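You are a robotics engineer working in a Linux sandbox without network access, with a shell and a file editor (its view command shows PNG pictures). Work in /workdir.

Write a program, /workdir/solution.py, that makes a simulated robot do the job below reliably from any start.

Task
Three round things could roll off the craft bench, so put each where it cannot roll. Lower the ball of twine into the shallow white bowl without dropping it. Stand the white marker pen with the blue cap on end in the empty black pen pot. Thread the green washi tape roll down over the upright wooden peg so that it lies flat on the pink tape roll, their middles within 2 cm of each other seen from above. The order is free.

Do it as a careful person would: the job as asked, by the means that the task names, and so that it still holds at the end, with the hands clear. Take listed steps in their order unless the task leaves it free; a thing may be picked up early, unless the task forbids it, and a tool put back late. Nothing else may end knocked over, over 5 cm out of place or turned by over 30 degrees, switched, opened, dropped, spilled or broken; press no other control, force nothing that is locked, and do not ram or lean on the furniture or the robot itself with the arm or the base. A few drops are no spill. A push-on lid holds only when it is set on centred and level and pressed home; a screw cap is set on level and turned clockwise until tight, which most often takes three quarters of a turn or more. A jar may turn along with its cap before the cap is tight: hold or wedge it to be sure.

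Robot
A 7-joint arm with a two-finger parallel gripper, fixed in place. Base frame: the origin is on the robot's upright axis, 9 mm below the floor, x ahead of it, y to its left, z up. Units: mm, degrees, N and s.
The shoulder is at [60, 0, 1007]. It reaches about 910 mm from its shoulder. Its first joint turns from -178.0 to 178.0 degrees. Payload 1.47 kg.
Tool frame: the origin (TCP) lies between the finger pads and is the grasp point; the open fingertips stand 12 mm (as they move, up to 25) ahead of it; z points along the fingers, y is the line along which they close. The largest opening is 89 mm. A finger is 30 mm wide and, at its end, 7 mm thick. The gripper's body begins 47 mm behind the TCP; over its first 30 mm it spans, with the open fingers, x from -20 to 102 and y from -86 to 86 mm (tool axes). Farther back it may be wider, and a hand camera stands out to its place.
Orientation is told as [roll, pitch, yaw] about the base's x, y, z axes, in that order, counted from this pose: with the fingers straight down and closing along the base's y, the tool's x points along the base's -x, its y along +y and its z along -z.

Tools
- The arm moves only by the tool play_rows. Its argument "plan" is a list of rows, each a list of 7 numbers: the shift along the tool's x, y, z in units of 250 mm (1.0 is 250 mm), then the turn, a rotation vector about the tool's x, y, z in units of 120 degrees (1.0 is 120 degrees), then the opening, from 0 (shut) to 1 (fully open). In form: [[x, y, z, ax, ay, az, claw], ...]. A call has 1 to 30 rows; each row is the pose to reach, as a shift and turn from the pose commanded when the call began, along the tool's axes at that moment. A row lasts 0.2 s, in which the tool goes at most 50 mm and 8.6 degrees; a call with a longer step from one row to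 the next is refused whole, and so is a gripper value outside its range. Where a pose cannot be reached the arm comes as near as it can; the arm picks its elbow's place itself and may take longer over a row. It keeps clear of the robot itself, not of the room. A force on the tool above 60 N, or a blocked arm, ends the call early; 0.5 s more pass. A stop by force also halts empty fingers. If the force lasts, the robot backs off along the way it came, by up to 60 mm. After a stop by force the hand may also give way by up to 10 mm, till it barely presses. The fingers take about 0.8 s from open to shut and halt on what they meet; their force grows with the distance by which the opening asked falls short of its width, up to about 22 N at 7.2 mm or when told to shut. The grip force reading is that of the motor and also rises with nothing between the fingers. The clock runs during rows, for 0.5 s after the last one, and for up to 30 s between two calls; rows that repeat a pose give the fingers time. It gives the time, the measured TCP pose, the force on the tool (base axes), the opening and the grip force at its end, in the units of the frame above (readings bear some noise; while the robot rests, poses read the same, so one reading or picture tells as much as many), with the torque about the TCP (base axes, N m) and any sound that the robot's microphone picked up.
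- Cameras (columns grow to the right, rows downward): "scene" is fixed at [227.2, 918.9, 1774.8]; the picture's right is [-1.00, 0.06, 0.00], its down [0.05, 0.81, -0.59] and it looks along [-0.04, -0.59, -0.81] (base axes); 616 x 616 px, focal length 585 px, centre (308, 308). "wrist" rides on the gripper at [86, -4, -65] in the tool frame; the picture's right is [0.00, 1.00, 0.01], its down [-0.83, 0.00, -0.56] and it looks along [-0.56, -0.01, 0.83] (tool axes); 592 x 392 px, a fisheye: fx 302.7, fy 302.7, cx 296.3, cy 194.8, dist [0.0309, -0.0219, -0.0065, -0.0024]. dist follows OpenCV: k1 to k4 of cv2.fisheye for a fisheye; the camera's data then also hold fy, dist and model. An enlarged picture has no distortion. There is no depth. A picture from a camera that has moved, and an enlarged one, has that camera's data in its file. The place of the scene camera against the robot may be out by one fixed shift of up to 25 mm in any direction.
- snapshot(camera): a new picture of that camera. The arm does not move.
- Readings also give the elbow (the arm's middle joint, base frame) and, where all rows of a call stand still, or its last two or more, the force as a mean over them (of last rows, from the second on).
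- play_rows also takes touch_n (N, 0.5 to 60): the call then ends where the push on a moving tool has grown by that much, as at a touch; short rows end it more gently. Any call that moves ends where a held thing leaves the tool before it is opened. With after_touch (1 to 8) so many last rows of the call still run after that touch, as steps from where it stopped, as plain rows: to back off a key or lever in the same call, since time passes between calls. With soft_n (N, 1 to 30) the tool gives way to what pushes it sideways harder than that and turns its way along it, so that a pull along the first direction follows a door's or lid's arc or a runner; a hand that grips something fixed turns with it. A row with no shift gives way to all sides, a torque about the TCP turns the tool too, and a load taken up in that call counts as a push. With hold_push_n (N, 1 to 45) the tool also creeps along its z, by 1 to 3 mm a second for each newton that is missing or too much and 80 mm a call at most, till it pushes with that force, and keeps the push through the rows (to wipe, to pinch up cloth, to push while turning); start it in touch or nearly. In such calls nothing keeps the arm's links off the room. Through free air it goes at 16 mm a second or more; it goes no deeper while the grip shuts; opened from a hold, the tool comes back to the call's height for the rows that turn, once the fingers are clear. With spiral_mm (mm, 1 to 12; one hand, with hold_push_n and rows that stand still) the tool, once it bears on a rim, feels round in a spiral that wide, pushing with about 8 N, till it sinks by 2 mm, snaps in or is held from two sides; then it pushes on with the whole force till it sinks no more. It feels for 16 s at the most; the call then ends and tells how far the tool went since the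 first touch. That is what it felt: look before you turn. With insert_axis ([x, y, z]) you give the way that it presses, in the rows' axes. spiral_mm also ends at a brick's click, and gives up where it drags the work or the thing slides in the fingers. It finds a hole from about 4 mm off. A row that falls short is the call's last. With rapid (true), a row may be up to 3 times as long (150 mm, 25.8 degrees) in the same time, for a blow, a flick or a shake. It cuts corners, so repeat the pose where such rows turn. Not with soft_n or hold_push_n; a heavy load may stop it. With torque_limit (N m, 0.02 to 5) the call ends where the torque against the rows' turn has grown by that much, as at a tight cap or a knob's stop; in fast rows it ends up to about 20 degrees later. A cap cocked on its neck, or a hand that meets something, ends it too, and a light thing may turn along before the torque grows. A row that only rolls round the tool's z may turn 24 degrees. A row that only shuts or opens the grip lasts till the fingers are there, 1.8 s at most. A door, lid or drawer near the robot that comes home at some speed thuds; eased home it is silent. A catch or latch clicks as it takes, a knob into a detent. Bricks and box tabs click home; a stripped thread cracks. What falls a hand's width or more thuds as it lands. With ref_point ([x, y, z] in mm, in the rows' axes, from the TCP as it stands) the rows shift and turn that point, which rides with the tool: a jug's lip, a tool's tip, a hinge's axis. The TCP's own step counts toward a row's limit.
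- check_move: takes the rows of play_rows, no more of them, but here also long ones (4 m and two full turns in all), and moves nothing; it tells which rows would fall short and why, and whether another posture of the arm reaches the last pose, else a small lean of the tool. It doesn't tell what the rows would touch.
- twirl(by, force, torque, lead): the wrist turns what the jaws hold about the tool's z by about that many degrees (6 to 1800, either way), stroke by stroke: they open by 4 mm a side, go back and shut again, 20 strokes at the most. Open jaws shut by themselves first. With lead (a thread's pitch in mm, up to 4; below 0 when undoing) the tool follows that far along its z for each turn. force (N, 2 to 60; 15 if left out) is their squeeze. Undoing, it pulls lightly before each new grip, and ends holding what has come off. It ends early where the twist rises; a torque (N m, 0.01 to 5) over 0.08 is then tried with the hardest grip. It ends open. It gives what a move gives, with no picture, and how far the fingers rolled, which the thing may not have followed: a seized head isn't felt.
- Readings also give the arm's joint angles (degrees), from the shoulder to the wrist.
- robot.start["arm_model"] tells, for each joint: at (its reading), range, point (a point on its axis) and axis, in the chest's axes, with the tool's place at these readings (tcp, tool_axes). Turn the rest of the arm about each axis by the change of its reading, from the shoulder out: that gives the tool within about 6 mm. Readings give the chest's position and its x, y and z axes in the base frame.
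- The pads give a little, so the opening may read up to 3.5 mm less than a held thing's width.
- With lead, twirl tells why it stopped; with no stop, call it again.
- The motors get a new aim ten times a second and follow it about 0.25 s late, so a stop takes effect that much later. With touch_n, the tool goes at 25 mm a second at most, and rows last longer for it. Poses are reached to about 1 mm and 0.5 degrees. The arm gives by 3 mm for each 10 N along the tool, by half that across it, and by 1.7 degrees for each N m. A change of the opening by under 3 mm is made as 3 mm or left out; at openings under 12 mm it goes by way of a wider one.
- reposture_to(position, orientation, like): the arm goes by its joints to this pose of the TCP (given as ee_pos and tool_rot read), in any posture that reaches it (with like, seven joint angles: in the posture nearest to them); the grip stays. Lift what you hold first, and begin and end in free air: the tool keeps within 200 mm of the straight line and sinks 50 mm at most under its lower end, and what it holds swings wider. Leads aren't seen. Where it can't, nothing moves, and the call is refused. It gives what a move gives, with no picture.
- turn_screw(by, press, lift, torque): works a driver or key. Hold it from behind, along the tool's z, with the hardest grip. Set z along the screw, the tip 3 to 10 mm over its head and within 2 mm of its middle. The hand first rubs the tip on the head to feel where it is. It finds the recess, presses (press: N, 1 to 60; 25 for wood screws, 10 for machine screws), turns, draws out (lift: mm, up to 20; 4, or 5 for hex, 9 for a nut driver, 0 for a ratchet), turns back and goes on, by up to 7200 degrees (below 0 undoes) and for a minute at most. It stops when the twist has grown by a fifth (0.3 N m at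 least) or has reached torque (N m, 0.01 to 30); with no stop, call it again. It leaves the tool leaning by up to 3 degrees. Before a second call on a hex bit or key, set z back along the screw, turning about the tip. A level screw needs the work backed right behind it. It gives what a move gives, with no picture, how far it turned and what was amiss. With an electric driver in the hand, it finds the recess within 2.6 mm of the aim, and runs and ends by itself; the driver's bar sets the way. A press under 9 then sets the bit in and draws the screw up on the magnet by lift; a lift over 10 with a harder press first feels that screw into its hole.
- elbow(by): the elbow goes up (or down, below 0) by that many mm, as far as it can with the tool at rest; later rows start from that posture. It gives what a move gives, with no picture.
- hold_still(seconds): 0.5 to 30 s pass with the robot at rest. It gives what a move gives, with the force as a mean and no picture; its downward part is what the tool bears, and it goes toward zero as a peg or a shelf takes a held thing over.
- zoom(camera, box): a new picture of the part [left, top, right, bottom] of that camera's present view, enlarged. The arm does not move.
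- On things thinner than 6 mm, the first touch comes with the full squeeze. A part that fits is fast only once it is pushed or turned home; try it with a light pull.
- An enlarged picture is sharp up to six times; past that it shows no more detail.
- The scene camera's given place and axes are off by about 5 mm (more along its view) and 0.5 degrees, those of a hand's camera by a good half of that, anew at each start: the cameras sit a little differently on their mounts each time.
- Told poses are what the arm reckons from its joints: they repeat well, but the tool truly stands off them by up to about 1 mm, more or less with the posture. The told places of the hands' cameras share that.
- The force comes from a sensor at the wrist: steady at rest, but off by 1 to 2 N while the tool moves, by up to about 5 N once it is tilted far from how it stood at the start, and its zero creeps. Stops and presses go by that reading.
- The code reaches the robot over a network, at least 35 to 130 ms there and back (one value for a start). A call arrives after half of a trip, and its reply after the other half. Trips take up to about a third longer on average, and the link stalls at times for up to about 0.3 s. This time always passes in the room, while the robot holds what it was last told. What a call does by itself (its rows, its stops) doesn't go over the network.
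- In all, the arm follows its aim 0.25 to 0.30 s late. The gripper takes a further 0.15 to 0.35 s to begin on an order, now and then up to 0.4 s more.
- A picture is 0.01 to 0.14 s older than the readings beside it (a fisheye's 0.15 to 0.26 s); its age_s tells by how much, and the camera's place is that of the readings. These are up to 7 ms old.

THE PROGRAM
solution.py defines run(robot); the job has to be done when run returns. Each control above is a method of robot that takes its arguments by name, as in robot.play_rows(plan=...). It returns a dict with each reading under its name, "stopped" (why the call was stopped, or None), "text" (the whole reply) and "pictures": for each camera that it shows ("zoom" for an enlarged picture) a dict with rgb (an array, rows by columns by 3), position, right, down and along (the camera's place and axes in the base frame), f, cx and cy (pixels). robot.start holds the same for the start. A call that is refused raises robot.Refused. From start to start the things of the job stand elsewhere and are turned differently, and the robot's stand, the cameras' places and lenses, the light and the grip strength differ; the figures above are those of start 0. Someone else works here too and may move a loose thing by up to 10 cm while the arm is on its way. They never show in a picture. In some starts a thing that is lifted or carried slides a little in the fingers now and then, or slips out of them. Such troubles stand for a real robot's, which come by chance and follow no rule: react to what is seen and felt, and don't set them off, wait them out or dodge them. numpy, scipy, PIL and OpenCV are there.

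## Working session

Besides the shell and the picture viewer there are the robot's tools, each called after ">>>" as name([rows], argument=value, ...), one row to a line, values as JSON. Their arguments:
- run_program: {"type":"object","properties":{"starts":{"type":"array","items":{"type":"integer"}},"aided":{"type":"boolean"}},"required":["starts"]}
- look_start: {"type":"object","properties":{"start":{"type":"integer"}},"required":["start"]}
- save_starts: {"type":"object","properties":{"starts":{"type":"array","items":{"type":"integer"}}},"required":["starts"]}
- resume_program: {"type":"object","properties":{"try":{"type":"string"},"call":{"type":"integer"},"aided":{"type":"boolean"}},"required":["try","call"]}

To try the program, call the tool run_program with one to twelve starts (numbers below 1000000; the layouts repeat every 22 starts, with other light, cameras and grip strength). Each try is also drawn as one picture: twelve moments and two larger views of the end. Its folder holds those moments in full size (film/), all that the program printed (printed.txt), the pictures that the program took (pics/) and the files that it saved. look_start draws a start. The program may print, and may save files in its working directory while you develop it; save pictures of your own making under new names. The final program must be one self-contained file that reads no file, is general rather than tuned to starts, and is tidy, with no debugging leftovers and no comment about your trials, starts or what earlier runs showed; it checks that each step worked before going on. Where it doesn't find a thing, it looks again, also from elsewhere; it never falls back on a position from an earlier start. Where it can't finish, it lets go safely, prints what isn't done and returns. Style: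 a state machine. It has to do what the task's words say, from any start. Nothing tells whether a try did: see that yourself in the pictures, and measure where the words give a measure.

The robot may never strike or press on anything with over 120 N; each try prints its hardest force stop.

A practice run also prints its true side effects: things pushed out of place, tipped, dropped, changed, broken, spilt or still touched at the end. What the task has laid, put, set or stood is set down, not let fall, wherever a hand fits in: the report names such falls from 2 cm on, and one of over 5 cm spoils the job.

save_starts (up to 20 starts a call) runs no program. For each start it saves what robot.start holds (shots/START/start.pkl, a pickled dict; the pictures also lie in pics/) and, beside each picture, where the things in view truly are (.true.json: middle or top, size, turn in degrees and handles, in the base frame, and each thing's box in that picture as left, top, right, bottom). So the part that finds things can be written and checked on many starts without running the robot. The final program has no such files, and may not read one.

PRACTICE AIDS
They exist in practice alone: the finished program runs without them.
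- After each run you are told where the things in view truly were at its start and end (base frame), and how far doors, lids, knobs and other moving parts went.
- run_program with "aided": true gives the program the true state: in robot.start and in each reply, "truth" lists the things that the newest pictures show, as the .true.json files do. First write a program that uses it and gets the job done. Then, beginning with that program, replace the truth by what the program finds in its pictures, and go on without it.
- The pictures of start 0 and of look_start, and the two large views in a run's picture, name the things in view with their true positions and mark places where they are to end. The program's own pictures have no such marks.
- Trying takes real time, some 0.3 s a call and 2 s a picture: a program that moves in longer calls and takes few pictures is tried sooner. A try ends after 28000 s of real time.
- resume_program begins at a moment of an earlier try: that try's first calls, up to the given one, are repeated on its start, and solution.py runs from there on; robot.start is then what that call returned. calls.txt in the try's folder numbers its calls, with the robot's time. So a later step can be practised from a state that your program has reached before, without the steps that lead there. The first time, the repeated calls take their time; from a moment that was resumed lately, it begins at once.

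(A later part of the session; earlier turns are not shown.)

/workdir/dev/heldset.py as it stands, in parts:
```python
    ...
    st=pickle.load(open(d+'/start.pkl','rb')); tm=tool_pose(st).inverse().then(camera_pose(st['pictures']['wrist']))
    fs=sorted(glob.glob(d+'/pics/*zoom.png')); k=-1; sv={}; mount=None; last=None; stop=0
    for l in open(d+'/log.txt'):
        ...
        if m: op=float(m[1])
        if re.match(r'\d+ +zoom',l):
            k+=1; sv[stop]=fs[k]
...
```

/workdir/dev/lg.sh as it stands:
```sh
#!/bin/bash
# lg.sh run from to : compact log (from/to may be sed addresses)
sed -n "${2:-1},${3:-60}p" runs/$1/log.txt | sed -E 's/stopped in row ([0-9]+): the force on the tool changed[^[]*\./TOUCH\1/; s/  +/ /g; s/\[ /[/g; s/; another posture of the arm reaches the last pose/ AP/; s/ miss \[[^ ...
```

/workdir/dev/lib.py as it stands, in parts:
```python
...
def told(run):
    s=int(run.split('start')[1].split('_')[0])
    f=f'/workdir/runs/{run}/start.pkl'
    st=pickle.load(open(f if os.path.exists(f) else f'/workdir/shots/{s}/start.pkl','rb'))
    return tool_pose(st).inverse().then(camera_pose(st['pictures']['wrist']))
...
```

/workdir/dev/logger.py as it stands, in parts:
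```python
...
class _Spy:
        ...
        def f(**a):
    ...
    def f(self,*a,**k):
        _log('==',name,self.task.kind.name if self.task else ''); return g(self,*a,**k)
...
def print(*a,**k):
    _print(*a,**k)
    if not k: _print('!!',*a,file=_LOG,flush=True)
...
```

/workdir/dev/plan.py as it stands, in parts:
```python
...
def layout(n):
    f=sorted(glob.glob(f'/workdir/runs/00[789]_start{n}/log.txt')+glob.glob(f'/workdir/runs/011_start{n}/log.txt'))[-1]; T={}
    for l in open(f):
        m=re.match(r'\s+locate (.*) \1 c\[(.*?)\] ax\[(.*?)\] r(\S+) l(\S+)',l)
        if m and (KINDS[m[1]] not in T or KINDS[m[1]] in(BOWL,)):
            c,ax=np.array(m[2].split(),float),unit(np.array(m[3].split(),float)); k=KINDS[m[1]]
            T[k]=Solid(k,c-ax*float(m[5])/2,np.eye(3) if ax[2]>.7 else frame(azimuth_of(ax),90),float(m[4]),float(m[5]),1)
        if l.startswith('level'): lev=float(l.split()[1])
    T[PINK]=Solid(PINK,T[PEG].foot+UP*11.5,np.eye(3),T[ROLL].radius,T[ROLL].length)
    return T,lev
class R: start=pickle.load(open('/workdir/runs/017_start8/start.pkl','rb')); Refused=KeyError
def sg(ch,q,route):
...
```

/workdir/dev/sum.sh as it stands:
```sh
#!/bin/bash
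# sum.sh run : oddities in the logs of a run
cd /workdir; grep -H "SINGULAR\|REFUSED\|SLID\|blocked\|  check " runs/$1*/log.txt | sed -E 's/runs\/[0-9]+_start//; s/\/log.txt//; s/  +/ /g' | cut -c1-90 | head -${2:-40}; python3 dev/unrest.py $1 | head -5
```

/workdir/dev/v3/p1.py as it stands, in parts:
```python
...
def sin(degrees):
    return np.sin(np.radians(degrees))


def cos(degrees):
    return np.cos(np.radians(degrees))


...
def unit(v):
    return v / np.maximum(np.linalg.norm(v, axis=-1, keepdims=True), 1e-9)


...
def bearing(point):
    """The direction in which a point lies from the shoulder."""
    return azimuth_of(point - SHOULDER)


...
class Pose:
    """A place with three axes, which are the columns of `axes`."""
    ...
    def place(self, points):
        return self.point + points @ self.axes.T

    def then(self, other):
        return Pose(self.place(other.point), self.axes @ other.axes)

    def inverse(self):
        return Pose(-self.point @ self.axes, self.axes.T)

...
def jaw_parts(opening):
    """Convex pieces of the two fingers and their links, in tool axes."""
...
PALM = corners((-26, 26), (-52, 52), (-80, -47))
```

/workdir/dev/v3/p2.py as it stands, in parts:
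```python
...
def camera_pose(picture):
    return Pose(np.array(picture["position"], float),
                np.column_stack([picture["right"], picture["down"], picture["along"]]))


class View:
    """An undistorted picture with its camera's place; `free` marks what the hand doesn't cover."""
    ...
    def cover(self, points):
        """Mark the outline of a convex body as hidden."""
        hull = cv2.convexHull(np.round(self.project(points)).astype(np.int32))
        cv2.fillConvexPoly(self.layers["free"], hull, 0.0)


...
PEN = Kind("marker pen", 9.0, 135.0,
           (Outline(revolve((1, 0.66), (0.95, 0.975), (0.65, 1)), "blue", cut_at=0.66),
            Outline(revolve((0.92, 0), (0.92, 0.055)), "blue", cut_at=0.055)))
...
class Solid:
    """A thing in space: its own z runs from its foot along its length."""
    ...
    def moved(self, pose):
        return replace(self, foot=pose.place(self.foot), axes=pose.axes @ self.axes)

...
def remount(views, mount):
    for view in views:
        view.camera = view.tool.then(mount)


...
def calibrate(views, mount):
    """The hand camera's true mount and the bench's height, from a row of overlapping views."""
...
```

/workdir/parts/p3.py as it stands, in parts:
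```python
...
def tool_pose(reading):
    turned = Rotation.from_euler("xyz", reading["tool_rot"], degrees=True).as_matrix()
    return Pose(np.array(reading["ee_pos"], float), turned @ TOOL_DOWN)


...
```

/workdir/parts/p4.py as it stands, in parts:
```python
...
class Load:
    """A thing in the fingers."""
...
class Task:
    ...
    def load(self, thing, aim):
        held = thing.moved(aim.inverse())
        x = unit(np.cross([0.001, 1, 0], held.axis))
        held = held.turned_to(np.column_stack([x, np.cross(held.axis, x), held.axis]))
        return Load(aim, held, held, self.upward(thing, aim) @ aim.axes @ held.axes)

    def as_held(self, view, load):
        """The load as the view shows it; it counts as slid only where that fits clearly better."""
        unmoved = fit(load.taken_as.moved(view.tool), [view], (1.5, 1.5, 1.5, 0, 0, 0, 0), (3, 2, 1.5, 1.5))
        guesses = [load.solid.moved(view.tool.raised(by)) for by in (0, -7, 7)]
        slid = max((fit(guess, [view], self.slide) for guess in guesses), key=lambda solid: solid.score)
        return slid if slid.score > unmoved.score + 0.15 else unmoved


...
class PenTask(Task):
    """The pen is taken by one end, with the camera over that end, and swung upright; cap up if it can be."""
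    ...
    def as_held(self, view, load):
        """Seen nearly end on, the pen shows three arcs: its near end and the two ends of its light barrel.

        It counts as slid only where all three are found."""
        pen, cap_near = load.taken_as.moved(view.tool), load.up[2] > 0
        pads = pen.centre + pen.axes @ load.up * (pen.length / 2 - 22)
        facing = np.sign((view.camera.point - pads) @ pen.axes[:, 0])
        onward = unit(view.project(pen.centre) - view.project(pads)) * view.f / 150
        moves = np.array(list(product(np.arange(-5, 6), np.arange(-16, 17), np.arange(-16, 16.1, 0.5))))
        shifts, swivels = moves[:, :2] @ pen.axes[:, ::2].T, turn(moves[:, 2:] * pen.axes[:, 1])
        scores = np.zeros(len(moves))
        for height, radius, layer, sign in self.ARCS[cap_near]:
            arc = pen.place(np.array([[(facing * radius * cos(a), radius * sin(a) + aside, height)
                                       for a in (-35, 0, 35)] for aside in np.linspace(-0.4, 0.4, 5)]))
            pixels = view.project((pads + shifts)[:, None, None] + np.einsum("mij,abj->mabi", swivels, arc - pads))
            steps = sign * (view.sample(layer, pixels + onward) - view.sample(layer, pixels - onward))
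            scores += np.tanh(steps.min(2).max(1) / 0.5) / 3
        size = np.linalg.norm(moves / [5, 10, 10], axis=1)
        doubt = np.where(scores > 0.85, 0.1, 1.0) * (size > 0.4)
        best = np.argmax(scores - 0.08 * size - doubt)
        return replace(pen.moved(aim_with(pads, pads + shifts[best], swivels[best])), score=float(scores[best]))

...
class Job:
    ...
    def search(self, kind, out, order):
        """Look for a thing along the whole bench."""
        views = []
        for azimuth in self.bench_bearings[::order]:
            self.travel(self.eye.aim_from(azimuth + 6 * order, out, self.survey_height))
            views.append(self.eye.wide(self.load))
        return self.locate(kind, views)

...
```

>>> run_program(starts=[2003,2004,2005,2006,2007,2008,2009,2010,2011,2012,2014])

```text
start 2003: the program ran to its end; ended at 229 s after 180 calls; force stops 0; side effects: none; picture: runs/028_start2003/film.png
truly, at the start (base frame, mm): ball of twine middle [530.0, 197.0, 870.0], turned -28.0 degrees; bead dish middle [679.0, 132.0, 853.0], turned 48.0 degrees; marker pen middle [215.0, 518.0, 844.0], turned 76.0 degrees; pen pot middle [170.0, 697.0, 885.0], turned 54.0 degrees; washi tape roll middle [460.0, 464.0, 843.0], turned 12.0 degrees; washi tape roll middle [388.0, 571.0, 856.0], turned -121.0 degrees; tape peg stand middle [384.0, 570.0, 899.0], turned -47.0 degrees
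truly, at the end (base frame, mm): ball of twine middle [677.0, 133.0, 877.0], turned -69.0 degrees; bead dish middle [679.0, 133.0, 853.0], turned 48.0 degrees; marker pen middle [171.0, 698.0, 908.0], turned 90.0 degrees; pen pot middle [170.0, 697.0, 885.0], turned 54.0 degrees; washi tape roll middle [384.0, 570.0, 872.0], turned 23.0 degrees; washi tape roll middle [388.0, 571.0, 856.0], turned -121.0 degrees; red blending brush middle [821.0, 284.0, 877.0], turned -97.0 degrees; blue blending brush middle [770.0, 359.0, 877.0], turned -53.0 degrees; green card middle [912.0, 221.0, 835.0], turned -49.0 degrees; green blending brush middle [865.0, 327.0, 877.0], turned -60.0 degrees; end of the washi roll middle [678.0, 388.0, 843.0], turned -46.0 degrees; washi tape roll middle [684.0, 417.0, 843.0], turned -46.0 degrees; folded card front middle [1033.0, 97.0, 865.0], turned to 31.0 degrees (shut 0.0, open 180.0)
truly, parts that move: folded card front turns from 0 (shut) to 180 (open) degrees: 31 at the start, 31 to 31 on the way, 31 at the end; blue ink pad lid turns from 0 (shut) to 178 (open) degrees: -0 at the start, -0 to -0 on the way, -0 at the end; red ink pad lid turns from 0 (shut) to 178 (open) degrees: -0 at the start, -0 to -0 on the way, -0 at the end
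APPROACH: the marker pen is no longer where it was
ball of twine: in its place
green tape roll: in its place
marker pen: in its place

start 2004: the program ran to its end; ended at 220 s after 168 calls; force stops 0; side effects: none; picture: runs/028_start2004/film.png
truly, at the start (base frame, mm): ball of twine middle [517.0, 143.0, 855.0], turned -179.0 degrees; bead dish middle [698.0, 43.0, 838.0], turned -59.0 degrees; marker pen middle [343.0, 315.0, 830.0], turned -12.0 degrees; pen pot middle [111.0, 696.0, 872.0], turned -74.0 degrees; washi tape roll middle [468.0, 411.0, 828.0], turned -74.0 degrees; washi tape roll middle [426.0, 533.0, 840.0], turned 80.0 degrees; end of the washi roll middle [692.0, 334.0, 828.0], turned -49.0 degrees; tape peg stand middle [422.0, 536.0, 881.0], turned -48.0 degrees; washi tape roll middle [699.0, 361.0, 828.0], turned -49.0 degrees; blue blending brush middle [758.0, 316.0, 861.0], turned -82.0 degrees; red blending brush middle [765.0, 195.0, 861.0], turned -28.0 degrees
truly, at the end (base frame, mm): ball of twine middle [697.0, 44.0, 862.0], turned 138.0 degrees; bead dish middle [699.0, 44.0, 838.0], turned -59.0 degrees; marker pen middle [107.0, 702.0, 896.0], turned 61.0 degrees; pen pot middle [111.0, 696.0, 872.0], turned -74.0 degrees; washi tape roll middle [421.0, 536.0, 856.0], turned -33.0 degrees; washi tape roll middle [426.0, 533.0, 840.0], turned 80.0 degrees; red blending brush middle [765.0, 195.0, 861.0], turned -28.0 degrees; green card middle [912.0, 157.0, 820.0], turned -52.0 degrees; blue blending brush middle [758.0, 316.0, 861.0], turned -82.0 degrees; green blending brush middle [885.0, 255.0, 861.0], turned -93.0 degrees; end of the washi roll middle [692.0, 334.0, 828.0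], turned -49.0 degrees
truly, parts that move: folded card front turns from 0 (shut) to 180 (open) degrees: 31 at the start, 31 to 31 on the way, 31 at the end; blue ink pad lid turns from 0 (shut) to 178 (open) degrees: -0 at the start, -0 to -0 on the way, -0 at the end; red ink pad lid turns from 0 (shut) to 178 (open) degrees: -0 at the start, -0 to -0 on the way, -0 at the end
ball of twine: in its place
green tape roll: in its place
marker pen: in its place

start 2005: the program ran to its end; ended at 213 s after 165 calls; force stops 0; side effects: none; picture: runs/028_start2005/film.png
truly, at the start (base frame, mm): ball of twine middle [485.0, 315.0, 842.0], turned 149.0 degrees; bead dish middle [592.0, 170.0, 826.0], turned 36.0 degrees; marker pen middle [436.0, 399.0, 818.0], turned 27.0 degrees; pen pot middle [29.0, 750.0, 862.0], turned -103.0 degrees; washi tape roll middle [303.0, 432.0, 816.0], turned 25.0 degrees; washi tape roll middle [304.0, 589.0, 829.0], turned -29.0 degrees
truly, at the end (base frame, mm): ball of twine middle [591.0, 168.0, 849.0], turned 131.0 degrees; bead dish middle [592.0, 170.0, 826.0], turned 37.0 degrees; marker pen middle [27.0, 750.0, 887.0], turned 97.0 degrees; pen pot middle [29.0, 750.0, 862.0], turned -103.0 degrees; washi tape roll middle [300.0, 584.0, 844.0], turned 62.0 degrees; washi tape roll middle [304.0, 589.0, 829.0], turned -29.0 degrees; red blending brush middle [706.0, 246.0, 849.0], turned 11.0 degrees; blue blending brush middle [650.0, 338.0, 849.0], turned -24.0 degrees; green blending brush middle [776.0, 349.0, 849.0], turned -38.0 degrees; green card middle [833.0, 257.0, 809.0], turned -47.0 degrees; end of the washi roll middle [603.0, 413.0, 816.0], turned -44.0 degrees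; washi tape roll middle [608.0, 441.0, 816.0], turned -44.0 degrees
truly, parts that move: folded card front turns from 0 (shut) to 180 (open) degrees: 31 at the start, 31 to 31 on the way, 31 at the end; blue ink pad lid turns from 0 (shut) to 178 (open) degrees: -0 at the start, -0 to -0 on the way, -0 at the end; red ink pad lid turns from 0 (shut) to 178 (open) degrees: -0 at the start, -0 to -0 on the way, -0 at the end; tape runner roller turns from 0 (shut) to 360 (open) degrees: -0 at the start, -0 to -0 on the way, -0 at the end
ball of twine: in its place
green tape roll: in its place
marker pen: in its place

start 2006: the program ran to its end; ended at 244 s after 190 calls; force stops 0; side effects: none; picture: runs/028_start2006/film.png
truly, at the start (base frame, mm): ball of twine middle [517.0, 424.0, 853.0], turned -147.0 degrees; bead dish middle [631.0, 279.0, 837.0], turned 111.0 degrees; marker pen middle [315.0, 398.0, 829.0], turned 37.0 degrees; pen pot middle [145.0, 614.0, 873.0], turned 89.0 degrees; washi tape roll middle [249.0, 471.0, 827.0], turned 74.0 degrees; washi tape roll middle [314.0, 575.0, 839.0], turned -113.0 degrees
truly, at the end (base frame, mm): ball of twine middle [629.0, 278.0, 860.0], turned -76.0 degrees; bead dish middle [630.0, 279.0, 837.0], turned 111.0 degrees; marker pen middle [142.0, 619.0, 898.0], turned 56.0 degrees; pen pot middle [145.0, 614.0, 873.0], turned 89.0 degrees; washi tape roll middle [308.0, 575.0, 855.0], turned 72.0 degrees; washi tape roll middle [314.0, 575.0, 839.0], turned -113.0 degrees; red blending brush middle [743.0, 278.0, 860.0], turned -54.0 degrees; blue blending brush middle [684.0, 389.0, 860.0], turned -19.0 degrees; end of the washi roll middle [613.0, 425.0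, 827.0], turned -41.0 degrees; green blending brush middle [813.0, 364.0, 860.0], turned 12.0 degrees; green card middle [856.0, 277.0, 819.0], turned -44.0 degrees; washi tape roll middle [616.0, 453.0, 827.0], turned -41.0 degrees; washi tape strip middle [731.0, 483.0, 838.0], turned -46.0 degrees; washi tape strip middle [766.0, 507.0, 838.0], turned -64.0 degrees; folded card front middle [985.0, 164.0, 849.0], turned to 31.0 degrees (shut 0.0, open 180.0); acrylic stamping block middle [736.0, 518.0, 828.0], turned -55.0 degrees
truly, parts that move: folded card front turns from 0 (shut) to 180 (open) degrees: 31 at the start, 31 to 31 on the way, 31 at the end; blue ink pad lid turns from 0 (shut) to 178 (open) degrees: -0 at the start, -0 to -0 on the way, -0 at the end; red ink pad lid turns from 0 (shut) to 178 (open) degrees: -0 at the start, -0 to -0 on the way, -0 at the end
APPROACH: the ball of twine is no longer where it was
ball of twine: in its place
green tape roll: in its place
marker pen: in its place

start 2007: the program ran to its end; ended at 224 s after 180 calls; force stops 0; side effects: none; picture: runs/028_start2007/film.png
truly, at the start (base frame, mm): ball of twine middle [476.0, 245.0, 750.0], turned 38.0 degrees; bead dish middle [620.0, 129.0, 736.0], turned -144.0 degrees; marker pen middle [333.0, 367.0, 729.0], turned 2.0 degrees; pen pot middle [8.0, 688.0, 767.0], turned 151.0 degrees; washi tape roll middle [473.0, 367.0, 727.0], turned -51.0 degrees; washi tape roll middle [313.0, 561.0, 738.0], turned -51.0 degrees; tape peg stand middle [312.0, 563.0, 778.0], turned -47.0 degrees; end of the washi roll middle [595.0, 415.0, 727.0], turned -41.0 degrees; blue blending brush middle [637.0, 354.0, 757.0], turned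 -70.0 degrees; washi tape roll middle [598.0, 439.0, 727.0], turned -41.0 degrees
truly, at the end (base frame, mm): ball of twine middle [618.0, 129.0, 756.0], turned 85.0 degrees; bead dish middle [620.0, 129.0, 736.0], turned -144.0 degrees; marker pen middle [3.0, 692.0, 788.0], turned 98.0 degrees; pen pot middle [8.0, 688.0, 767.0], turned 151.0 degrees; washi tape roll middle [312.0, 563.0, 752.0], turned -26.0 degrees; washi tape roll middle [313.0, 562.0, 738.0], turned -51.0 degrees; red blending brush middle [666.0, 293.0, 757.0], turned -21.0 degrees; blue blending brush middle [637.0, 354.0, 757.0], turned -70.0 degrees; green card middle [810.0, 287.0, 720.0], turned -44.0 degrees; folded card front middle [921.0, 167.0, 746.0], turned to 31.0 degrees (shut 0.0, open 180.0); end of the washi roll middle [595.0, 415.0, 727.0], turned -41.0 degrees; folded card middle [921.0, 160.0, 720.0], turned -96.0 degrees
truly, parts that move: folded card front turns from 0 (shut) to 180 (open) degrees: 31 at the start, 31 to 31 on the way, 31 at the end; blue ink pad lid turns from 0 (shut) to 178 (open) degrees: -0 at the start, -0 to -0 on the way, -0 at the end; red ink pad lid turns from 0 (shut) to 178 (open) degrees: -0 at the start, -0 to -0 on the way, -0 at the end; die press crank turns from 0 (shut) to 360 (open) degrees: 0 at the start, 0 to 0 on the way, 0 at the end; die press cover plate turns from 0 (shut) to 112 (open) degrees: -0 at the start, -0 to -0 on the way, -0 at the end; die press carriage slides from 0 (shut) to 241 (open) mm: 0 at the start, 0 to 0 on the way, 0 at the end
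APPROACH: the ball of twine is no longer where it was
ball of twine: in its place
green tape roll: in its place
marker pen: in its place

start 2008: the program ran to its end; ended at 216 s after 168 calls; force stops 0; side effects: none; picture: runs/028_start2008/film.png
truly, at the start (base frame, mm): ball of twine middle [476.0, 325.0, 865.0], turned -36.0 degrees; bead dish middle [525.0, 204.0, 849.0], turned 164.0 degrees; marker pen middle [236.0, 555.0, 841.0], turned -17.0 degrees; pen pot middle [57.0, 743.0, 884.0], turned -91.0 degrees; washi tape roll middle [408.0, 510.0, 839.0], turned -160.0 degrees; washi tape roll middle [324.0, 607.0, 851.0], turned -2.0 degrees
truly, at the end (base frame, mm): ball of twine middle [523.0, 203.0, 872.0], turned -70.0 degrees; bead dish middle [525.0, 204.0, 849.0], turned 163.0 degrees; marker pen middle [55.0, 743.0, 908.0], turned 56.0 degrees; pen pot middle [57.0, 743.0, 884.0], turned -91.0 degrees; washi tape roll middle [320.0, 612.0, 867.0], turned -118.0 degrees; washi tape roll middle [324.0, 607.0, 851.0], turned -2.0 degrees; blue blending brush middle [710.0, 377.0, 873.0], turned -31.0 degrees; end of the washi roll middle [633.0, 453.0, 839.0], turned -39.0 degrees; red blending brush middle [797.0, 367.0, 873.0], turned -12.0 degrees
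truly, parts that move: blue ink pad lid turns from 0 (shut) to 178 (open) degrees: -0 at the start, -0 to -0 on the way, -0 at the end; red ink pad lid turns from 0 (shut) to 178 (open) degrees: -0 at the start, -0 to -0 on the way, -0 at the end
ball of twine: in its place
green tape roll: in its place
marker pen: in its place

start 2009: the program ran to its end; ended at 214 s after 168 calls; force stops 0; side effects: none; picture: runs/028_start2009/film.png
truly, at the start (base frame, mm): ball of twine middle [446.0, 257.0, 769.0], turned -23.0 degrees; bead dish middle [684.0, 15.0, 755.0], turned 163.0 degrees; marker pen middle [372.0, 337.0, 748.0], turned -152.0 degrees; pen pot middle [146.0, 606.0, 787.0], turned 60.0 degrees; washi tape roll middle [300.0, 407.0, 746.0], turned -180.0 degrees; washi tape roll middle [392.0, 523.0, 757.0], turned -142.0 degrees; tape peg stand middle [396.0, 527.0, 795.0], turned -42.0 degrees
truly, at the end (base frame, mm): ball of twine middle [683.0, 16.0, 776.0], turned -55.0 degrees; bead dish middle [684.0, 16.0, 755.0], turned 164.0 degrees; marker pen middle [145.0, 605.0, 810.0], turned 47.0 degrees; pen pot middle [146.0, 606.0, 787.0], turned 60.0 degrees; washi tape roll middle [396.0, 528.0, 771.0], turned -122.0 degrees; washi tape roll middle [392.0, 523.0, 757.0], turned -142.0 degrees; red blending brush middle [724.0, 198.0, 776.0], turned -37.0 degrees; blue blending brush middle [670.0, 275.0, 776.0], turned -58.0 degrees; folded card front middle [952.0, 63.0, 765.0], turned to 31.0 degrees (shut 0.0, open 180.0); green card middle [853.0, 179.0, 739.0], turned -52.0 degrees; folded card middle [957.0, 58.0, 739.0], turned -47.0 degrees; green blending brush middle [728.0, 300.0, 776.0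], turned -35.0 degrees
truly, parts that move: folded card front turns from 0 (shut) to 180 (open) degrees: 31 at the start, 31 to 31 on the way, 31 at the end; blue ink pad lid turns from 0 (shut) to 178 (open) degrees: -0 at the start, -0 to -0 on the way, -0 at the end; red ink pad lid turns from 0 (shut) to 178 (open) degrees: -0 at the start, -0 to -0 on the way, -0 at the end
ball of twine: in its place
green tape roll: in its place
marker pen: in its place

start 2010: the program ran to its end; ended at 225 s after 169 calls; force stops 0; side effects: none; picture: runs/028_start2010/film.png
truly, at the start (base frame, mm): ball of twine middle [415.0, 342.0, 881.0], turned 69.0 degrees; bead dish middle [489.0, 113.0, 864.0], turned -118.0 degrees; marker pen middle [330.0, 297.0, 854.0], turned -44.0 degrees; pen pot middle [230.0, 414.0, 897.0], turned 50.0 degrees; washi tape roll middle [498.0, 372.0, 853.0], turned 34.0 degrees; washi tape roll middle [308.0, 557.0, 867.0], turned 176.0 degrees
truly, at the end (base frame, mm): ball of twine middle [488.0, 114.0, 888.0], turned 40.0 degrees; bead dish middle [489.0, 114.0, 864.0], turned -118.0 degrees; marker pen middle [232.0, 415.0, 921.0], turned 41.0 degrees; pen pot middle [230.0, 414.0, 897.0], turned 50.0 degrees; washi tape roll middle [309.0, 553.0, 883.0], turned 74.0 degrees; washi tape roll middle [308.0, 557.0, 867.0], turned 176.0 degrees; blue blending brush middle [682.0, 266.0, 887.0], turned -76.0 degrees; red blending brush middle [745.0, 196.0, 887.0], turned 11.0 degrees; end of the washi roll middle [623.0, 367.0, 853.0], turned -44.0 degrees
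truly, parts that move: blue ink pad lid turns from 0 (shut) to 178 (open) degrees: -0 at the start, -0 to -0 on the way, -0 at the end; red ink pad lid turns from 0 (shut) to 178 (open) degrees: -0 at the start, -0 to -0 on the way, -0 at the end
ball of twine: in its place
green tape roll: in its place
marker pen: in its place

start 2011: the program ran to its end; ended at 216 s after 164 calls; force stops 0; side effects: none; picture: runs/028_start2011/film.png
truly, at the start (base frame, mm): ball of twine middle [545.0, 154.0, 779.0], turned 164.0 degrees; bead dish middle [726.0, -61.0, 764.0], turned -61.0 degrees; marker pen middle [510.0, 302.0, 756.0], turned 48.0 degrees; pen pot middle [223.0, 794.0, 794.0], turned 5.0 degrees; washi tape roll middle [564.0, 426.0, 755.0], turned 62.0 degrees; washi tape roll middle [442.0, 513.0, 767.0], turned -31.0 degrees; tape peg stand middle [445.0, 514.0, 809.0], turned -31.0 degrees
truly, at the end (base frame, mm): ball of twine middle [724.0, -61.0, 786.0], turned 141.0 degrees; bead dish middle [724.0, -60.0, 764.0], turned -62.0 degrees; marker pen middle [222.0, 796.0, 816.0], turned 80.0 degrees; pen pot middle [223.0, 794.0, 794.0], turned 5.0 degrees; washi tape roll middle [446.0, 513.0, 782.0], turned 45.0 degrees; washi tape roll middle [442.0, 513.0, 767.0], turned -31.0 degrees; folded card front middle [960.0, 32.0, 775.0], turned to 31.0 degrees (shut 0.0, open 180.0); folded card middle [959.0, 25.0, 748.0], turned -96.0 degrees
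truly, parts that move: folded card front turns from 0 (shut) to 180 (open) degrees: 31 at the start, 31 to 31 on the way, 31 at the end; blue ink pad lid turns from 0 (shut) to 178 (open) degrees: -0 at the start, -0 to -0 on the way, -0 at the end; red ink pad lid turns from 0 (shut) to 178 (open) degrees: -0 at the start, -0 to -0 on the way, -0 at the end; tape runner roller turns from 0 (shut) to 360 (open) degrees: -0 at the start, -0 to -0 on the way, -0 at the end; tape runner cover turns from 0 (shut) to 150 (open) degrees: 0 at the start, 0 to 0 on the way, 0 at the end; die press crank turns from 0 (shut) to 360 (open) degrees: 0 at the start, 0 to 0 on the way, 0 at the end
ball of twine: in its place
green tape roll: in its place
marker pen: in its place

start 2012: the program ran to its end; ended at 278 s after 213 calls; force stops 0; side effects: none; picture: runs/028_start2012/film.png
truly, at the start (base frame, mm): ball of twine middle [474.0, 208.0, 762.0], turned 124.0 degrees; bead dish middle [574.0, 141.0, 746.0], turned -90.0 degrees; marker pen middle [211.0, 486.0, 738.0], turned 172.0 degrees; pen pot middle [274.0, 678.0, 778.0], turned 169.0 degrees; washi tape roll middle [313.0, 416.0, 736.0], turned -4.0 degrees; washi tape roll middle [385.0, 503.0, 747.0], turned 84.0 degrees
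truly, at the end (base frame, mm): ball of twine middle [568.0, 140.0, 769.0], turned 131.0 degrees; bead dish middle [569.0, 140.0, 746.0], turned -92.0 degrees; marker pen middle [270.0, 684.0, 800.0], turned 77.0 degrees; pen pot middle [274.0, 678.0, 778.0], turned 169.0 degrees; washi tape roll middle [382.0, 506.0, 761.0], turned -35.0 degrees; washi tape roll middle [385.0, 503.0, 747.0], turned 84.0 degrees; red blending brush middle [693.0, 169.0, 766.0], turned -58.0 degrees; end of the washi roll middle [635.0, 316.0, 736.0], turned -50.0 degrees; washi tape roll middle [642.0, 339.0, 736.0], turned -50.0 degrees; green card middle [828.0, 155.0, 729.0], turned -53.0 degrees; blue blending brush middle [748.0, 309.0, 766.0], turned -37.0 degrees; green blending brush middle [811.0, 262.0, 766.0], turned -64.0 degrees; folded card front middle [925.0, 40.0, 756.0], turned to 31.0 degrees (shut 0.0, open 180.0)
truly, parts that move: folded card front turns from 0 (shut) to 180 (open) degrees: 31 at the start, 31 to 31 on the way, 31 at the end; blue ink pad lid turns from 0 (shut) to 178 (open) degrees: -0 at the start, -0 to -0 on the way, -0 at the end; red ink pad lid turns from 0 (shut) to 178 (open) degrees: -0 at the start, -0 to -0 on the way, -0 at the end; die press crank turns from 0 (shut) to 360 (open) degrees: 0 at the start, 0 to 0 on the way, 0 at the end; tape runner cover turns from 0 (shut) to 150 (open) degrees: 0 at the start, 0 to 0 on the way, 0 at the end; tape runner roller turns from 0 (shut) to 360 (open) degrees: -0 at the start, -0 to -0 on the way, -0 at the end
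SET_DOWN: the marker pen doesn't show where it was gripped
ball of twine: in its place
green tape roll: in its place
marker pen: in its place

start 2014: the program ran to its end; ended at 232 s after 182 calls; force stops 0; side effects: none; picture: runs/028_start2014/film.png
truly, at the start (base frame, mm): ball of twine middle [582.0, 297.0, 768.0], turned 1.0 degrees; bead dish middle [685.0, 64.0, 753.0], turned -157.0 degrees; marker pen middle [286.0, 412.0, 745.0], turned -19.0 degrees; pen pot middle [242.0, 707.0, 783.0], turned -23.0 degrees; washi tape roll middle [493.0, 417.0, 743.0], turned 176.0 degrees; washi tape roll middle [426.0, 501.0, 754.0], turned 119.0 degrees
truly, at the end (base frame, mm): ball of twine middle [684.0, 65.0, 776.0], turned -109.0 degrees; bead dish middle [685.0, 65.0, 753.0], turned -157.0 degrees; marker pen middle [240.0, 708.0, 804.0], turned 81.0 degrees; pen pot middle [242.0, 707.0, 783.0], turned -23.0 degrees; washi tape roll middle [428.0, 496.0, 768.0], turned -144.0 degrees; washi tape roll middle [426.0, 501.0, 754.0], turned 119.0 degrees; red blending brush middle [725.0, 180.0, 773.0], turned -43.0 degrees; blue blending brush middle [694.0, 241.0, 773.0], turned -44.0 degrees; green card middle [868.0, 168.0, 736.0], turned -52.0 degrees; folded card front middle [966.0, 54.0, 762.0], turned to 31.0 degrees (shut 0.0, open 180.0); folded card middle [971.0, 48.0, 736.0], turned -47.0 degrees; end of the washi roll middle [673.0, 326.0, 743.0], turned -49.0 degrees; green blending brush middle [842.0, 286.0, 773.0], turned -77.0 degrees; washi tape roll middle [680.0, 351.0, 743.0], turned -49.0 degrees
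truly, parts that move: folded card front turns from 0 (shut) to 180 (open) degrees: 31 at the start, 31 to 31 on the way, 31 at the end; blue ink pad lid turns from 0 (shut) to 178 (open) degrees: -0 at the start, -0 to -0 on the way, -0 at the end; red ink pad lid turns from 0 (shut) to 178 (open) degrees: -0 at the start, -0 to -0 on the way, -0 at the end; die press crank turns from 0 (shut) to 360 (open) degrees: 0 at the start, 0 to 0 on the way, 0 at the end; tape runner cover turns from 0 (shut) to 150 (open) degrees: 0 at the start, 0 to 0 on the way, 0 at the end; tape runner roller turns from 0 (shut) to 360 (open) degrees: -0 at the start, -0 to -0 on the way, -0 at the end
APPROACH: the ball of twine is no longer where it was
ball of twine: in its place
green tape roll: in its place
marker pen: in its place
```

```bash
cd /workdir && dev/sum.sh 028; grep -h "HELD marker" runs/02[468]*/log.txt | awk '{print $(NF)=="SLID"?$(NF-1):$NF}' | sort -n | head -20 | tr '\n' ' '; echo; n=$(grep -n "== carry marker" runs/028_start2012/log.txt | head -1 | cut -d: -f1); W=150 dev/lg.sh 028_start2012 $((n-2)) $((n+95)) | grep -v "route\|locate\|repo " | head -60
```

```text
2003: HELD marker pen [ 3.6 -0. -4.2] 0.94 SLID
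2004: SINGULAR 0.107 reposture_to
2004: SINGULAR 0.094 reposture_to
2004: SINGULAR 0.101 reposture_to
2004: SINGULAR 0.106 reposture_to
2004: HELD marker pen [ 5.7 -0.3 -4.4] 0.90 SLID
2005: SINGULAR 0.108 reposture_to
2005: SINGULAR 0.072 reposture_to
2005: SINGULAR 0.091 reposture_to
2005: HELD marker pen [ 2.9 -0.1 -4.4] 0.89 SLID
2005: HELD marker pen [ 3.2 -0.1 -3.6] 0.94 SLID
2006: SINGULAR 0.106 reposture_to
2006: SINGULAR 0.077 reposture_to
2006: SINGULAR 0.057 reposture_to
2006: SINGULAR 0.049 reposture_to
2006: SINGULAR 0.070 reposture_to
2006: HELD marker pen [ 3.7 -0.2 -3.9] 0.91 SLID
2007: HELD marker pen [ 3. -0.2 -3.1] 0.96 SLID
2009: SINGULAR 0.106 play_rows
2009: SINGULAR 0.106 play_rows
2009: SINGULAR 0.099 play_rows
2009: SINGULAR 0.099 play_rows
2010: SINGULAR 0.088 reposture_to
2010: SINGULAR 0.061 reposture_to
2010: SINGULAR 0.061 reposture_to
2010: SINGULAR 0.087 reposture_to
2011: HELD marker pen [ 5.6 -0.2 -4.6] 0.95 SLID
2012: HELD marker pen [ 6.3 -0.4 -5.5] 0.90 SLID
2014: SINGULAR 0.095 play_rows
2014: SINGULAR 0.096 play_rows
2014: SINGULAR 0.093 play_rows
2014: SINGULAR 0.093 play_rows
374 dF pct [0.2 0.5 0.8] miss pct [0.9 1.7 2.3]
largest dF
028_start2011 112 1.2 1.2 [ 85  25   0 101  -1  18   1]
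028_start2014 121 0.2 0.9 [ 39   3   4 118   0  37   0]
028_start2009 65 0.5 0.8 [ 63   6   1 121   0  30  -1]
0.57 0.59 0.60 0.60 0.62 0.62 0.63 0.63 0.63 0.63 0.64 0.64 0.64 0.64 0.65 0.65 0.65 0.68 0.69 0.73 
125 play 4 t163 [157. 492.4 759.5] F [0.1 0.7 0.6] op 19.8 q [87 27 0 118 -36 42 -56] 
126 play 6 t164 [157.1 492.3 790.3] F [0.1 0.7 -0.1] op 19.8 q [86 23 0 118 -34 45 -58] 
== carry marker pen
 fit look_at_load marker pen c[211.5 488.1 771.5] ax[-99 9 -5] r8.9 l132.9 s0.65 tool [-41.8 3.7 39.4]
 HELD marker pen [-1.8 0.1 -1.7] 0.65 
 fit look_at_load marker pen c[276.5 576. 915.4] ax[-4 4 100] r8.9 l132.9 s0.64 tool [-41.6 3.7 39.8]
 HELD marker pen [-1.7 0.1 -1.4] 0.64 
 fit look_again pen pot c[274.3 678. 776.7] ax[0 0 100] r40.2 l96.3 s0.91 d [0.7 1.2 -0. ] tool [-148.6 -76.4 148.6]
== set_down marker pen
140 play 8 t179 [252.3 669.1 959.3] F [0.3 0.7 -0.2] op 19.8 q [81 25 0 104 -107 37 127] 
 fit look_at_load marker pen c[272.5 682.2 905.8] ax[-9 0 100] r8.9 l132.9 s0.37 tool [-40.8 3.7 41.7]
!! SET_DOWN: the marker pen doesn't show where it was gripped
== recover marker pen
142 play 4 t181 [252.3 669.2 959.2] F [0.4 1.1 -0.2] op 19.8 q [81 25 0 104 -107 37 127] 
== set_aside marker pen
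143 play 4 t182 [252.3 669.2 999.1] F [0.4 0.9 -0.1] op 19.8 q [81 21 0 103 -102 36 121] 
152 play 4 t194 [157.3 492.1 796.3] F [0.1 0.3 0.3] op 19.8 q [88 23 -1 118 -33 46 -59] 
153 play 21 t199 [156.8 492.5 759.4] F [-0.3 -1. 4.2] op 19.8 q [88 27 -2 117 -35 42 -56] 
154 play 4 t202 [156.7 492.6 759.4] F [0.4 0.7 0.5] op 30.7 q [88 27 -2 117 -35 42 -56] 
155 play 7 t204 [157.1 492.3 816.6] F [0.3 0.6 0.1] op 30.7 q [87 20 0 118 -32 48 -60] 
== choose marker pen
== find marker pen
== approach marker pen
 plan_grasp Grasp(twist=98.65258356901205, tilt=-24, cost=0.6576838904600804, final=True)
168 play 4 t219 [112.4 450.3 940.3] F [0.1 0.8 0.3] op 44.2 q [81 -12 2 141 0 32 0] 
170 play 4 t222 [157.6 490.2 804.2] F [0.1 0.7 0.4] op 44.2 q [85 21 1 118 -33 47 -59] 
 fit look_again marker pen c[209.6 484.3 738. ] ax[-99 15 0] r8.9 l132.9 s0.85 d [-0.5 1.8 -0.1] tool [-20.5 1.6 81.9]
== take marker pen
173 play 3 t224 [157. 492. 804.1] F [0.1 0.8 0.5] op 44.2 q [85 22 1 118 -33 47 -59] 
174 play 11 t226 [157.6 491.8 765.5] F [0. 0.9 0.6] op 44.2 q [86 27 0 117 -36 43 -56] 
 fit look_again marker pen c[210.3 486.8 738. ] ax[-100 10 0] r8.9 l132.9 s0.75 d [0.7 2.5 -0. ] tool [-36.9 3. 46.7]
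176 play 5 t228 [157.4 492. 759.2] F [0.2 0.6 0.5] op 44.2 q [86 27 0 117 -37 43 -55] 
177 play 4 t230 [157.4 492. 759.2] F [0.3 0.7 0.8] op 19.8 q [86 27 0 117 -37 43 -55] 
178 play 6 t232 [157.7 492.4 791. ] F [0.2 0.6 -0.1] op 19.8 q [85 23 1 117 -35 46 -58] 
== carry marker pen
 fit look_at_load marker pen c[211.6 487.1 771.7] ax[-99 10 -3] r8.9 l132.9 s0.57 tool [-41.3 2.7 39.9]
 HELD marker pen [-1.5 0. -1. ] 0.57 
180 play 4 t234 [157.5 492.7 831.4] F [0.3 0.6 0.2] op 19.8 q [84 19 3 117 -32 51 -61] 
 fit look_at_load marker pen c[329. 590.3 916.8] ax[-5 2 100] r8.9 l132.9 s0.64 tool [-41.3 2.7 40. ]
 HELD marker pen [-1.5 0. -1. ] 0.64 
 fit look_again pen pot c[274. 678. 777.1] ax[0 0 100] r40.1 l96.5 s0.98 d [0.3 1.1 0. ] tool [-149.2 -84. 145.1]
== set_down marker pen
189 play 8 t243 [261.5 659.1 959.9] F [0.4 1. -0.5] op 19.8 q [71 29 3 119 2 -36 -3] 
```

```bash
cd /workdir && cat dev/heldtest.py; ls runs/028_start2012/pics | sed -n '1,4p;60,100p' | tr '\n' ' '; grep -n "zoom" runs/028_start2012/calls.txt | sed -n '28,42p' | cut -c1-110
```

```text
import sys,re,glob,json,pickle,os,time
os.environ['OMP_NUM_THREADS']='1'; os.environ['OPENBLAS_NUM_THREADS']='1'
exec(''.join(open(f).read() for f in sorted(glob.glob('/workdir/parts/p*.py'))))
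np.set_printoptions(precision=1,suppress=True,linewidth=200)
from types import SimpleNamespace as NS
def one(a):
    i,e=a; rng=np.random.default_rng(i); task={t.kind.name:t for t in (TwineTask(),RollTask(),PenTask())}[e['name']]
    v=View(dict(json.load(open(e['f'][:-3]+'json')),rgb=cv2.imread(e['f'])[:,:,::-1].copy()),Pose(*e['tool']),e['white']); remount([v],Pose(*e['mount']))
    for p in jaw_parts(e['op'])+[PALM]: v.cover(v.tool.place(p))
    x=unit(np.cross([.3,.5,.1],e['ax'])); true=task.load(Solid(task.kind,e['c']-e['ax']*e['l']/2,np.column_stack([x,np.cross(e['ax'],x),e['ax']]),e['r'],e['l']),v.tool)
    s=true.solid; up=np.sign(s.axis[0]) if task.kind is PEN else 1; grip=s.centre+s.axis*up*(s.length/2-22) if task.kind is PEN else s.centre; res=[]
    for k in range(5):
        R=turn([0,rng.uniform(-14,14)*(k>0),0]); sh=rng.uniform(-1,1,3)*{PEN:[4,0,10],TWINE:[6,0,9],ROLL:[6,0,5]}[task.kind]*(k>0)
        g=s.moved(Pose(grip-R@grip+s.axes@sh,R)); ld=Load(v.tool,g,g,true.up)
        j=NS(load=ld,task=task,holding=lambda:True,eye=NS(close=lambda *a:v),arm=NS(pose=v.tool)); t=time.time()
        try: Job.look_at_load(j); h=0
        except Hitch: h=1
        o=ld.solid; err=((o.centre-o.axis*up*o.length/2)-(s.centre-s.axis*up*s.length/2))@s.axes if task.kind is PEN else (o.centre-s.centre)@s.axes
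        res.append([*err,np.degrees(np.arccos(min(1,o.axis@s.axis))),h,o.score,time.time()-t])
    return e['name'],np.array(res),e['f']
if __name__=='__main__':
    from multiprocessing import Pool
    E=[e for e in pickle.load(open('/tmp/held.pkl','rb')) if len(sys.argv)<2 or e['name'][:4] in sys.argv[1:]]
    R=Pool(2).map(one,list(enumerate(E)))
    for n in sorted({r[0] for r in R}):
        A=np.array([r[1] for r in R if r[0]==n])
        for lab,B in (('still',A[:,0]),('slid',A[:,1:].reshape(-1,7))):
            print(n[:4],lab,len(B),'|x y z ang| p50',np.percentile(abs(B[:,:4]),50,0),'p90',np.percentile(abs(B[:,:4]),90,0),'max',abs(B[:,:4]).max(0),'hitch',int(B[:,4].sum()),'score min/med %.2f %.2f'%(B[:,5].min(),np.median(B[:,5])),'t %.2f'%B[:,6].mean())
    if len(sys.argv)>1:
        for i,(n,A,f) in enumerate(R):
            if abs(A[0,0])>4 or abs(A[0,2])>3 or abs(A[1:,0]).max()>10: print(i,f[9:16],f[-12:-9],A[0,[0,2,3]],'%.2f'%A[0,5],'|',A[1:,0],A[1:,2])
000_scene.json 000_scene.png 000_wrist.json 000_wrist.png 121_zoom.png 124_zoom.json 124_zoom.png 128_zoom.json 128_zoom.png 131_zoom.json 131_zoom.png 134_zoom.json 134_zoom.png 138_zoom.json 138_zoom.png 142_zoom.json 142_zoom.png 147_zoom.json 147_zoom.png 152_zoom.json 152_zoom.png 163_zoom.json 163_zoom.png 164_zoom.json 164_zoom.png 167_zoom.json 167_zoom.png 187_zoom.json 187_zoom.png 190_zoom.json 190_zoom.png 193_zoom.json 193_zoom.png 196_zoom.json 196_zoom.png 201_zoom.json 201_zoom.png 205_zoom.json 205_zoom.png 210_zoom.json 210_zoom.png 217_zoom.json 217_zoom.png 218_zoom.json 218_zoom.png 100:100 133.7 s zoom
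103:103 136.8 s zoom
106:106 140.2 s zoom
109:109 142.5 s zoom
112:112 145.8 s zoom
115:115 149.0 s zoom
119:119 154.5 s zoom
123:123 158.7 s zoom
127:127 164.5 s zoom
137:137 176.2 s zoom
138:138 176.5 s zoom
141:141 178.9 s zoom
158:158 206.7 s zoom
161:161 209.8 s zoom
164:164 212.9 s zoom
```

```bash
cd /workdir && python3 - <<'E'
import cv2,numpy as np
ims=[]
for n in (152,163,164,167):
    im=cv2.imread(f'runs/028_start2012/pics/{n}_zoom.png'); im=cv2.resize(im,(400,400),interpolation=cv2.INTER_AREA); ims.append(im)
cv2.imwrite('view/pen2012.png',np.hstack(ims))
E
```

```text
(no output)
```

View /workdir/view/pen2012.png

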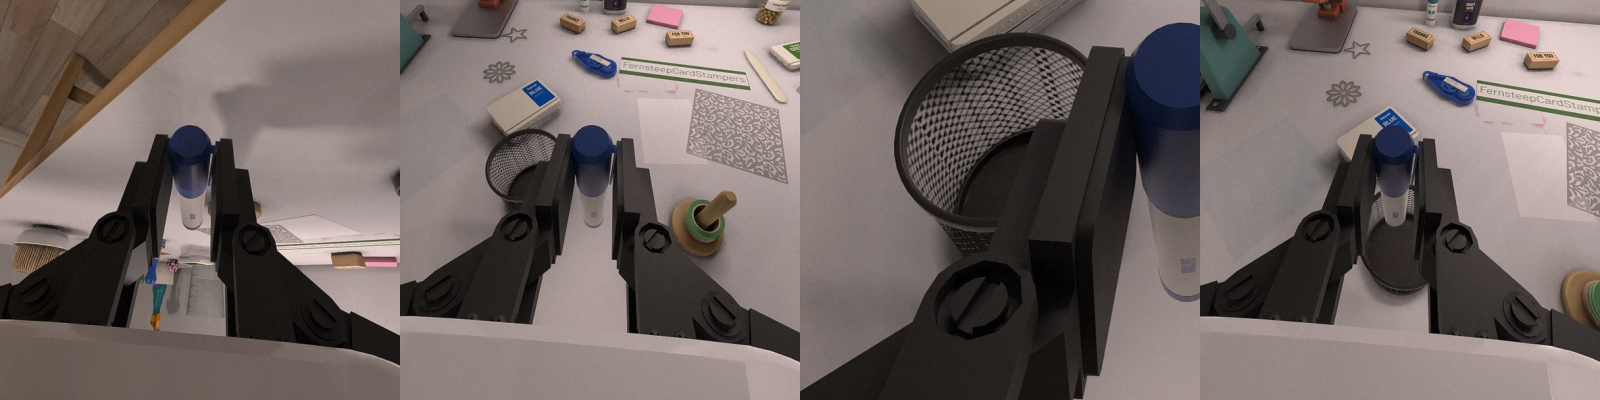

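```bash
cd /workdir && cat > /tmp/t.py <<'E'
import json,pickle,glob,re
exec(''.join(open(f).read() for f in sorted(glob.glob('/workdir/parts/p*.py'))))
np.set_printoptions(precision=1,suppress=True,linewidth=200)
d='runs/028_start2012/'
st=pickle.load(open(d+'start.pkl','rb')); told=tool_pose(st).inverse().then(camera_pose(st['pictures']['wrist']))
def view(f,op=89):
    p=dict(json.load(open(f[:-3]+'json')),rgb=cv2.imread(f)[:,:,::-1].copy()); v=View(p,camera_pose(p).then(told.inverse()))
    return v
fs=sorted(glob.glob(d+'pics/*zoom.png'))
V=[view(f) for f in fs[:5]]
for v in V:
    for p in jaw_parts(89)+[PALM]: v.cover(v.tool.place(p))
V.sort(key=lambda v:bearing(v.camera.point)); mount,lev=calibrate(V,told); print(mount.point-told.point,lev)
t=PenTask()
for n in (152,163,167):
    v=view(d+f'pics/{n}_zoom.png'); remount([v],mount)
    for y in (3.6,0):
        ax=np.array([sin(66),0,-cos(66)]); ax=np.array([cos(24),0,-sin(24)])
        c=np.array([-40,y,41.1]); x=unit(np.cross([0,1,0],ax))
        s=Solid(PEN,c-ax*132.9/2,np.column_stack([x,np.cross(ax,x),ax]),8.9,132.9)
        r=t.as_held(v,Load(v.tool,s,s,np.array([0,0,1.])))
        print(n,y,v.tool.inverse().place(r.centre),'%.2f'%r.score)
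E
python3 /tmp/t.py
```

```text
[-3.5  0.3  2.4] 729.542170736986
152 3.6 [-34.6   3.6  36. ] 0.88
152 0 [-34.6  -0.   36. ] 0.91
163 3.6 [-39.8   3.6  41.5] 0.61
163 0 [-39.8  -0.   41.5] 0.68
167 3.6 [-41.    3.6  41.3] 0.65
167 0 [-41.   -0.   41.3] 0.65
```

```bash
cd /workdir && cat > /tmp/t2.py <<'E'
import json,pickle,glob,re,os
os.environ['OMP_NUM_THREADS']='1'; os.environ['OPENBLAS_NUM_THREADS']='1'
exec(''.join(open(f).read() for f in sorted(glob.glob('/workdir/parts/p*.py'))))
def one(d):
    st=pickle.load(open(d+'/start.pkl','rb')); told=tool_pose(st).inverse().then(camera_pose(st['pictures']['wrist']))
    def view(f):
        p=dict(json.load(open(f[:-3]+'json')),rgb=cv2.imread(f)[:,:,::-1].copy()); return View(p,camera_pose(p).then(told.inverse()))
    fs=sorted(glob.glob(d+'/pics/*zoom.png')); L=open(d+'/log.txt').read().split('\n')
    k=-1; out=[]; ns=None
    for i,l in enumerate(L):
        if re.match(r'\d+ +zoom',l): k+=1
        if ns is None and 'locate' in l: ns=k+1
        if 'fit look_at_load marker' in l:
            c=np.array(re.search(r'tool \[(.*)\]',l)[1].split(),float); r,ln=map(float,re.search(r' r(\S+) l(\S+)',l).groups())
            m=re.search(r'HELD marker pen \[(.*)\]',L[i+1])
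            if m: c0=c-np.array(m[1].split(),float)
            out.append(dict(f=fs[k],c=c0,r=r,l=ln,tilt=tilt,cap=cost<2))
        m=re.search(r'tilt=(\S+), cost=(\S+),',l)
        if m: tilt=float(m[1]); cost=float(m[2].replace('np.float64(','').replace(')',''))
    V=[view(f) for f in fs[max(0,ns-5):ns]]
    for v in V:
        for p in jaw_parts(89)+[PALM]: v.cover(v.tool.place(p))
    V.sort(key=lambda v:bearing(v.camera.point)); mount,lev=calibrate(V,told); w=np.median([v.white for v in V],0)
    for e in out:
        t=view(e['f']).tool; e.update(mount=(mount.point,mount.axes),tool=(t.point,t.axes),white=w)
    return out
from multiprocessing import Pool
R=sum(Pool(2).map(one,sorted(glob.glob('runs/02[468]_*'))),[])
pickle.dump(R,open('/tmp/pens.pkl','wb')); print(len(R),Counter((e['tilt'],e['cap']) for e in R))
E
python3 /tmp/t2.py
cat > /tmp/t3.py <<'E'
import json,pickle,glob,re,os,sys
os.environ['OMP_NUM_THREADS']='1'; os.environ['OPENBLAS_NUM_THREADS']='1'
src=''.join(open(f).read() for f in sorted(glob.glob('/workdir/parts/p*.py')))
E=pickle.load(open('/tmp/pens.pkl','rb'))
def one(a):
    norm,y0=a; G={'__name__':'__main__'}; exec(src.replace('moves / [5, 10, 10]','moves / '+norm),G); globals().update({k:v for k,v in G.items() if k[0]!='_'}); o=[]
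    for e in E:
        v=View(dict(json.load(open(e['f'][:-3]+'json')),rgb=cv2.imread(e['f'])[:,:,::-1].copy()),Pose(*e['tool']),e['white']); remount([v],Pose(*e['mount']))
        sg=1 if e['cap'] else -1
        ax=np.array([cos(e['tilt']),0,sin(e['tilt'])])*sg; c=e['c']*[1,not y0,1]; x=unit(np.cross([0,1,0],ax))
        s=Solid(PEN,c-ax*e['l']/2,np.column_stack([x,np.cross(ax,x),ax]),e['r'],e['l'])
        r=PenTask().as_held(v,Load(v.tool,s,s,np.array([0,0,1.])*sg)).moved(v.tool.inverse())
        o.append([r.score,*(((r.centre-r.axis*sg*r.length/2)-(s.centre-s.axis*sg*s.length/2))@s.axes)[::2]])
    o=np.array(o); np.set_printoptions(precision=2,suppress=True,linewidth=200)
    return f'{a} score {np.percentile(o[:,0],[0,5,25,50])} tipx {np.percentile(o[:,1],[0,5,25,50,75,95,100])} along {np.percentile(o[:,2],[0,5,50,95,100])}'
from multiprocessing import Pool
for l in Pool(2).imap(one,[(n,y) for n in sys.argv[1:] for y in (0,1)]): print(l)
E
python3 /tmp/t3.py "[5,10,10]" "[8,14,10]" "[10,18,10]"
```

```text
78 Counter({(-24.0, True): 48, (-24.0, False): 15, (-15.0, True): 9, (-15.0, False): 3, (-6.0, False): 3})
('[5,10,10]', 0) score [0.26 0.56 0.84 0.91] tipx [-2.04 -1.31 -0.05  0.11  1.04  2.91  9.88] along [-12.06  -1.98   1.01   7.05   9.06]
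('[5,10,10]', 1) score [0.27 0.63 0.86 0.92] tipx [-5.06 -1.03 -0.11  0.11  1.01  4.08 11.76] along [-11.75  -1.94   1.02   7.05   8.06]
('[8,14,10]', 0) score [0.27 0.64 0.85 0.91] tipx [-5.03 -1.99  0.01  0.15  1.06  2.9   9.88] along [-12.06  -2.01   2.01   7.03   9.06]
('[8,14,10]', 1) score [0.27 0.64 0.84 0.92] tipx [-5.06 -1.03 -0.05  0.12  1.06  4.37 11.76] along [-11.75  -1.94   2.     7.05   9.06]
('[10,18,10]', 0) score [0.27 0.64 0.87 0.91] tipx [-5.03 -1.99  0.01  0.15  1.06  2.9   9.88] along [-12.06  -2.01   2.5    7.03   9.06]
('[10,18,10]', 1) score [0.27 0.64 0.85 0.92] tipx [-5.05 -1.   -0.14  0.12  1.07  4.37 11.76] along [-11.75  -1.94   2.04   7.04   9.06]
```

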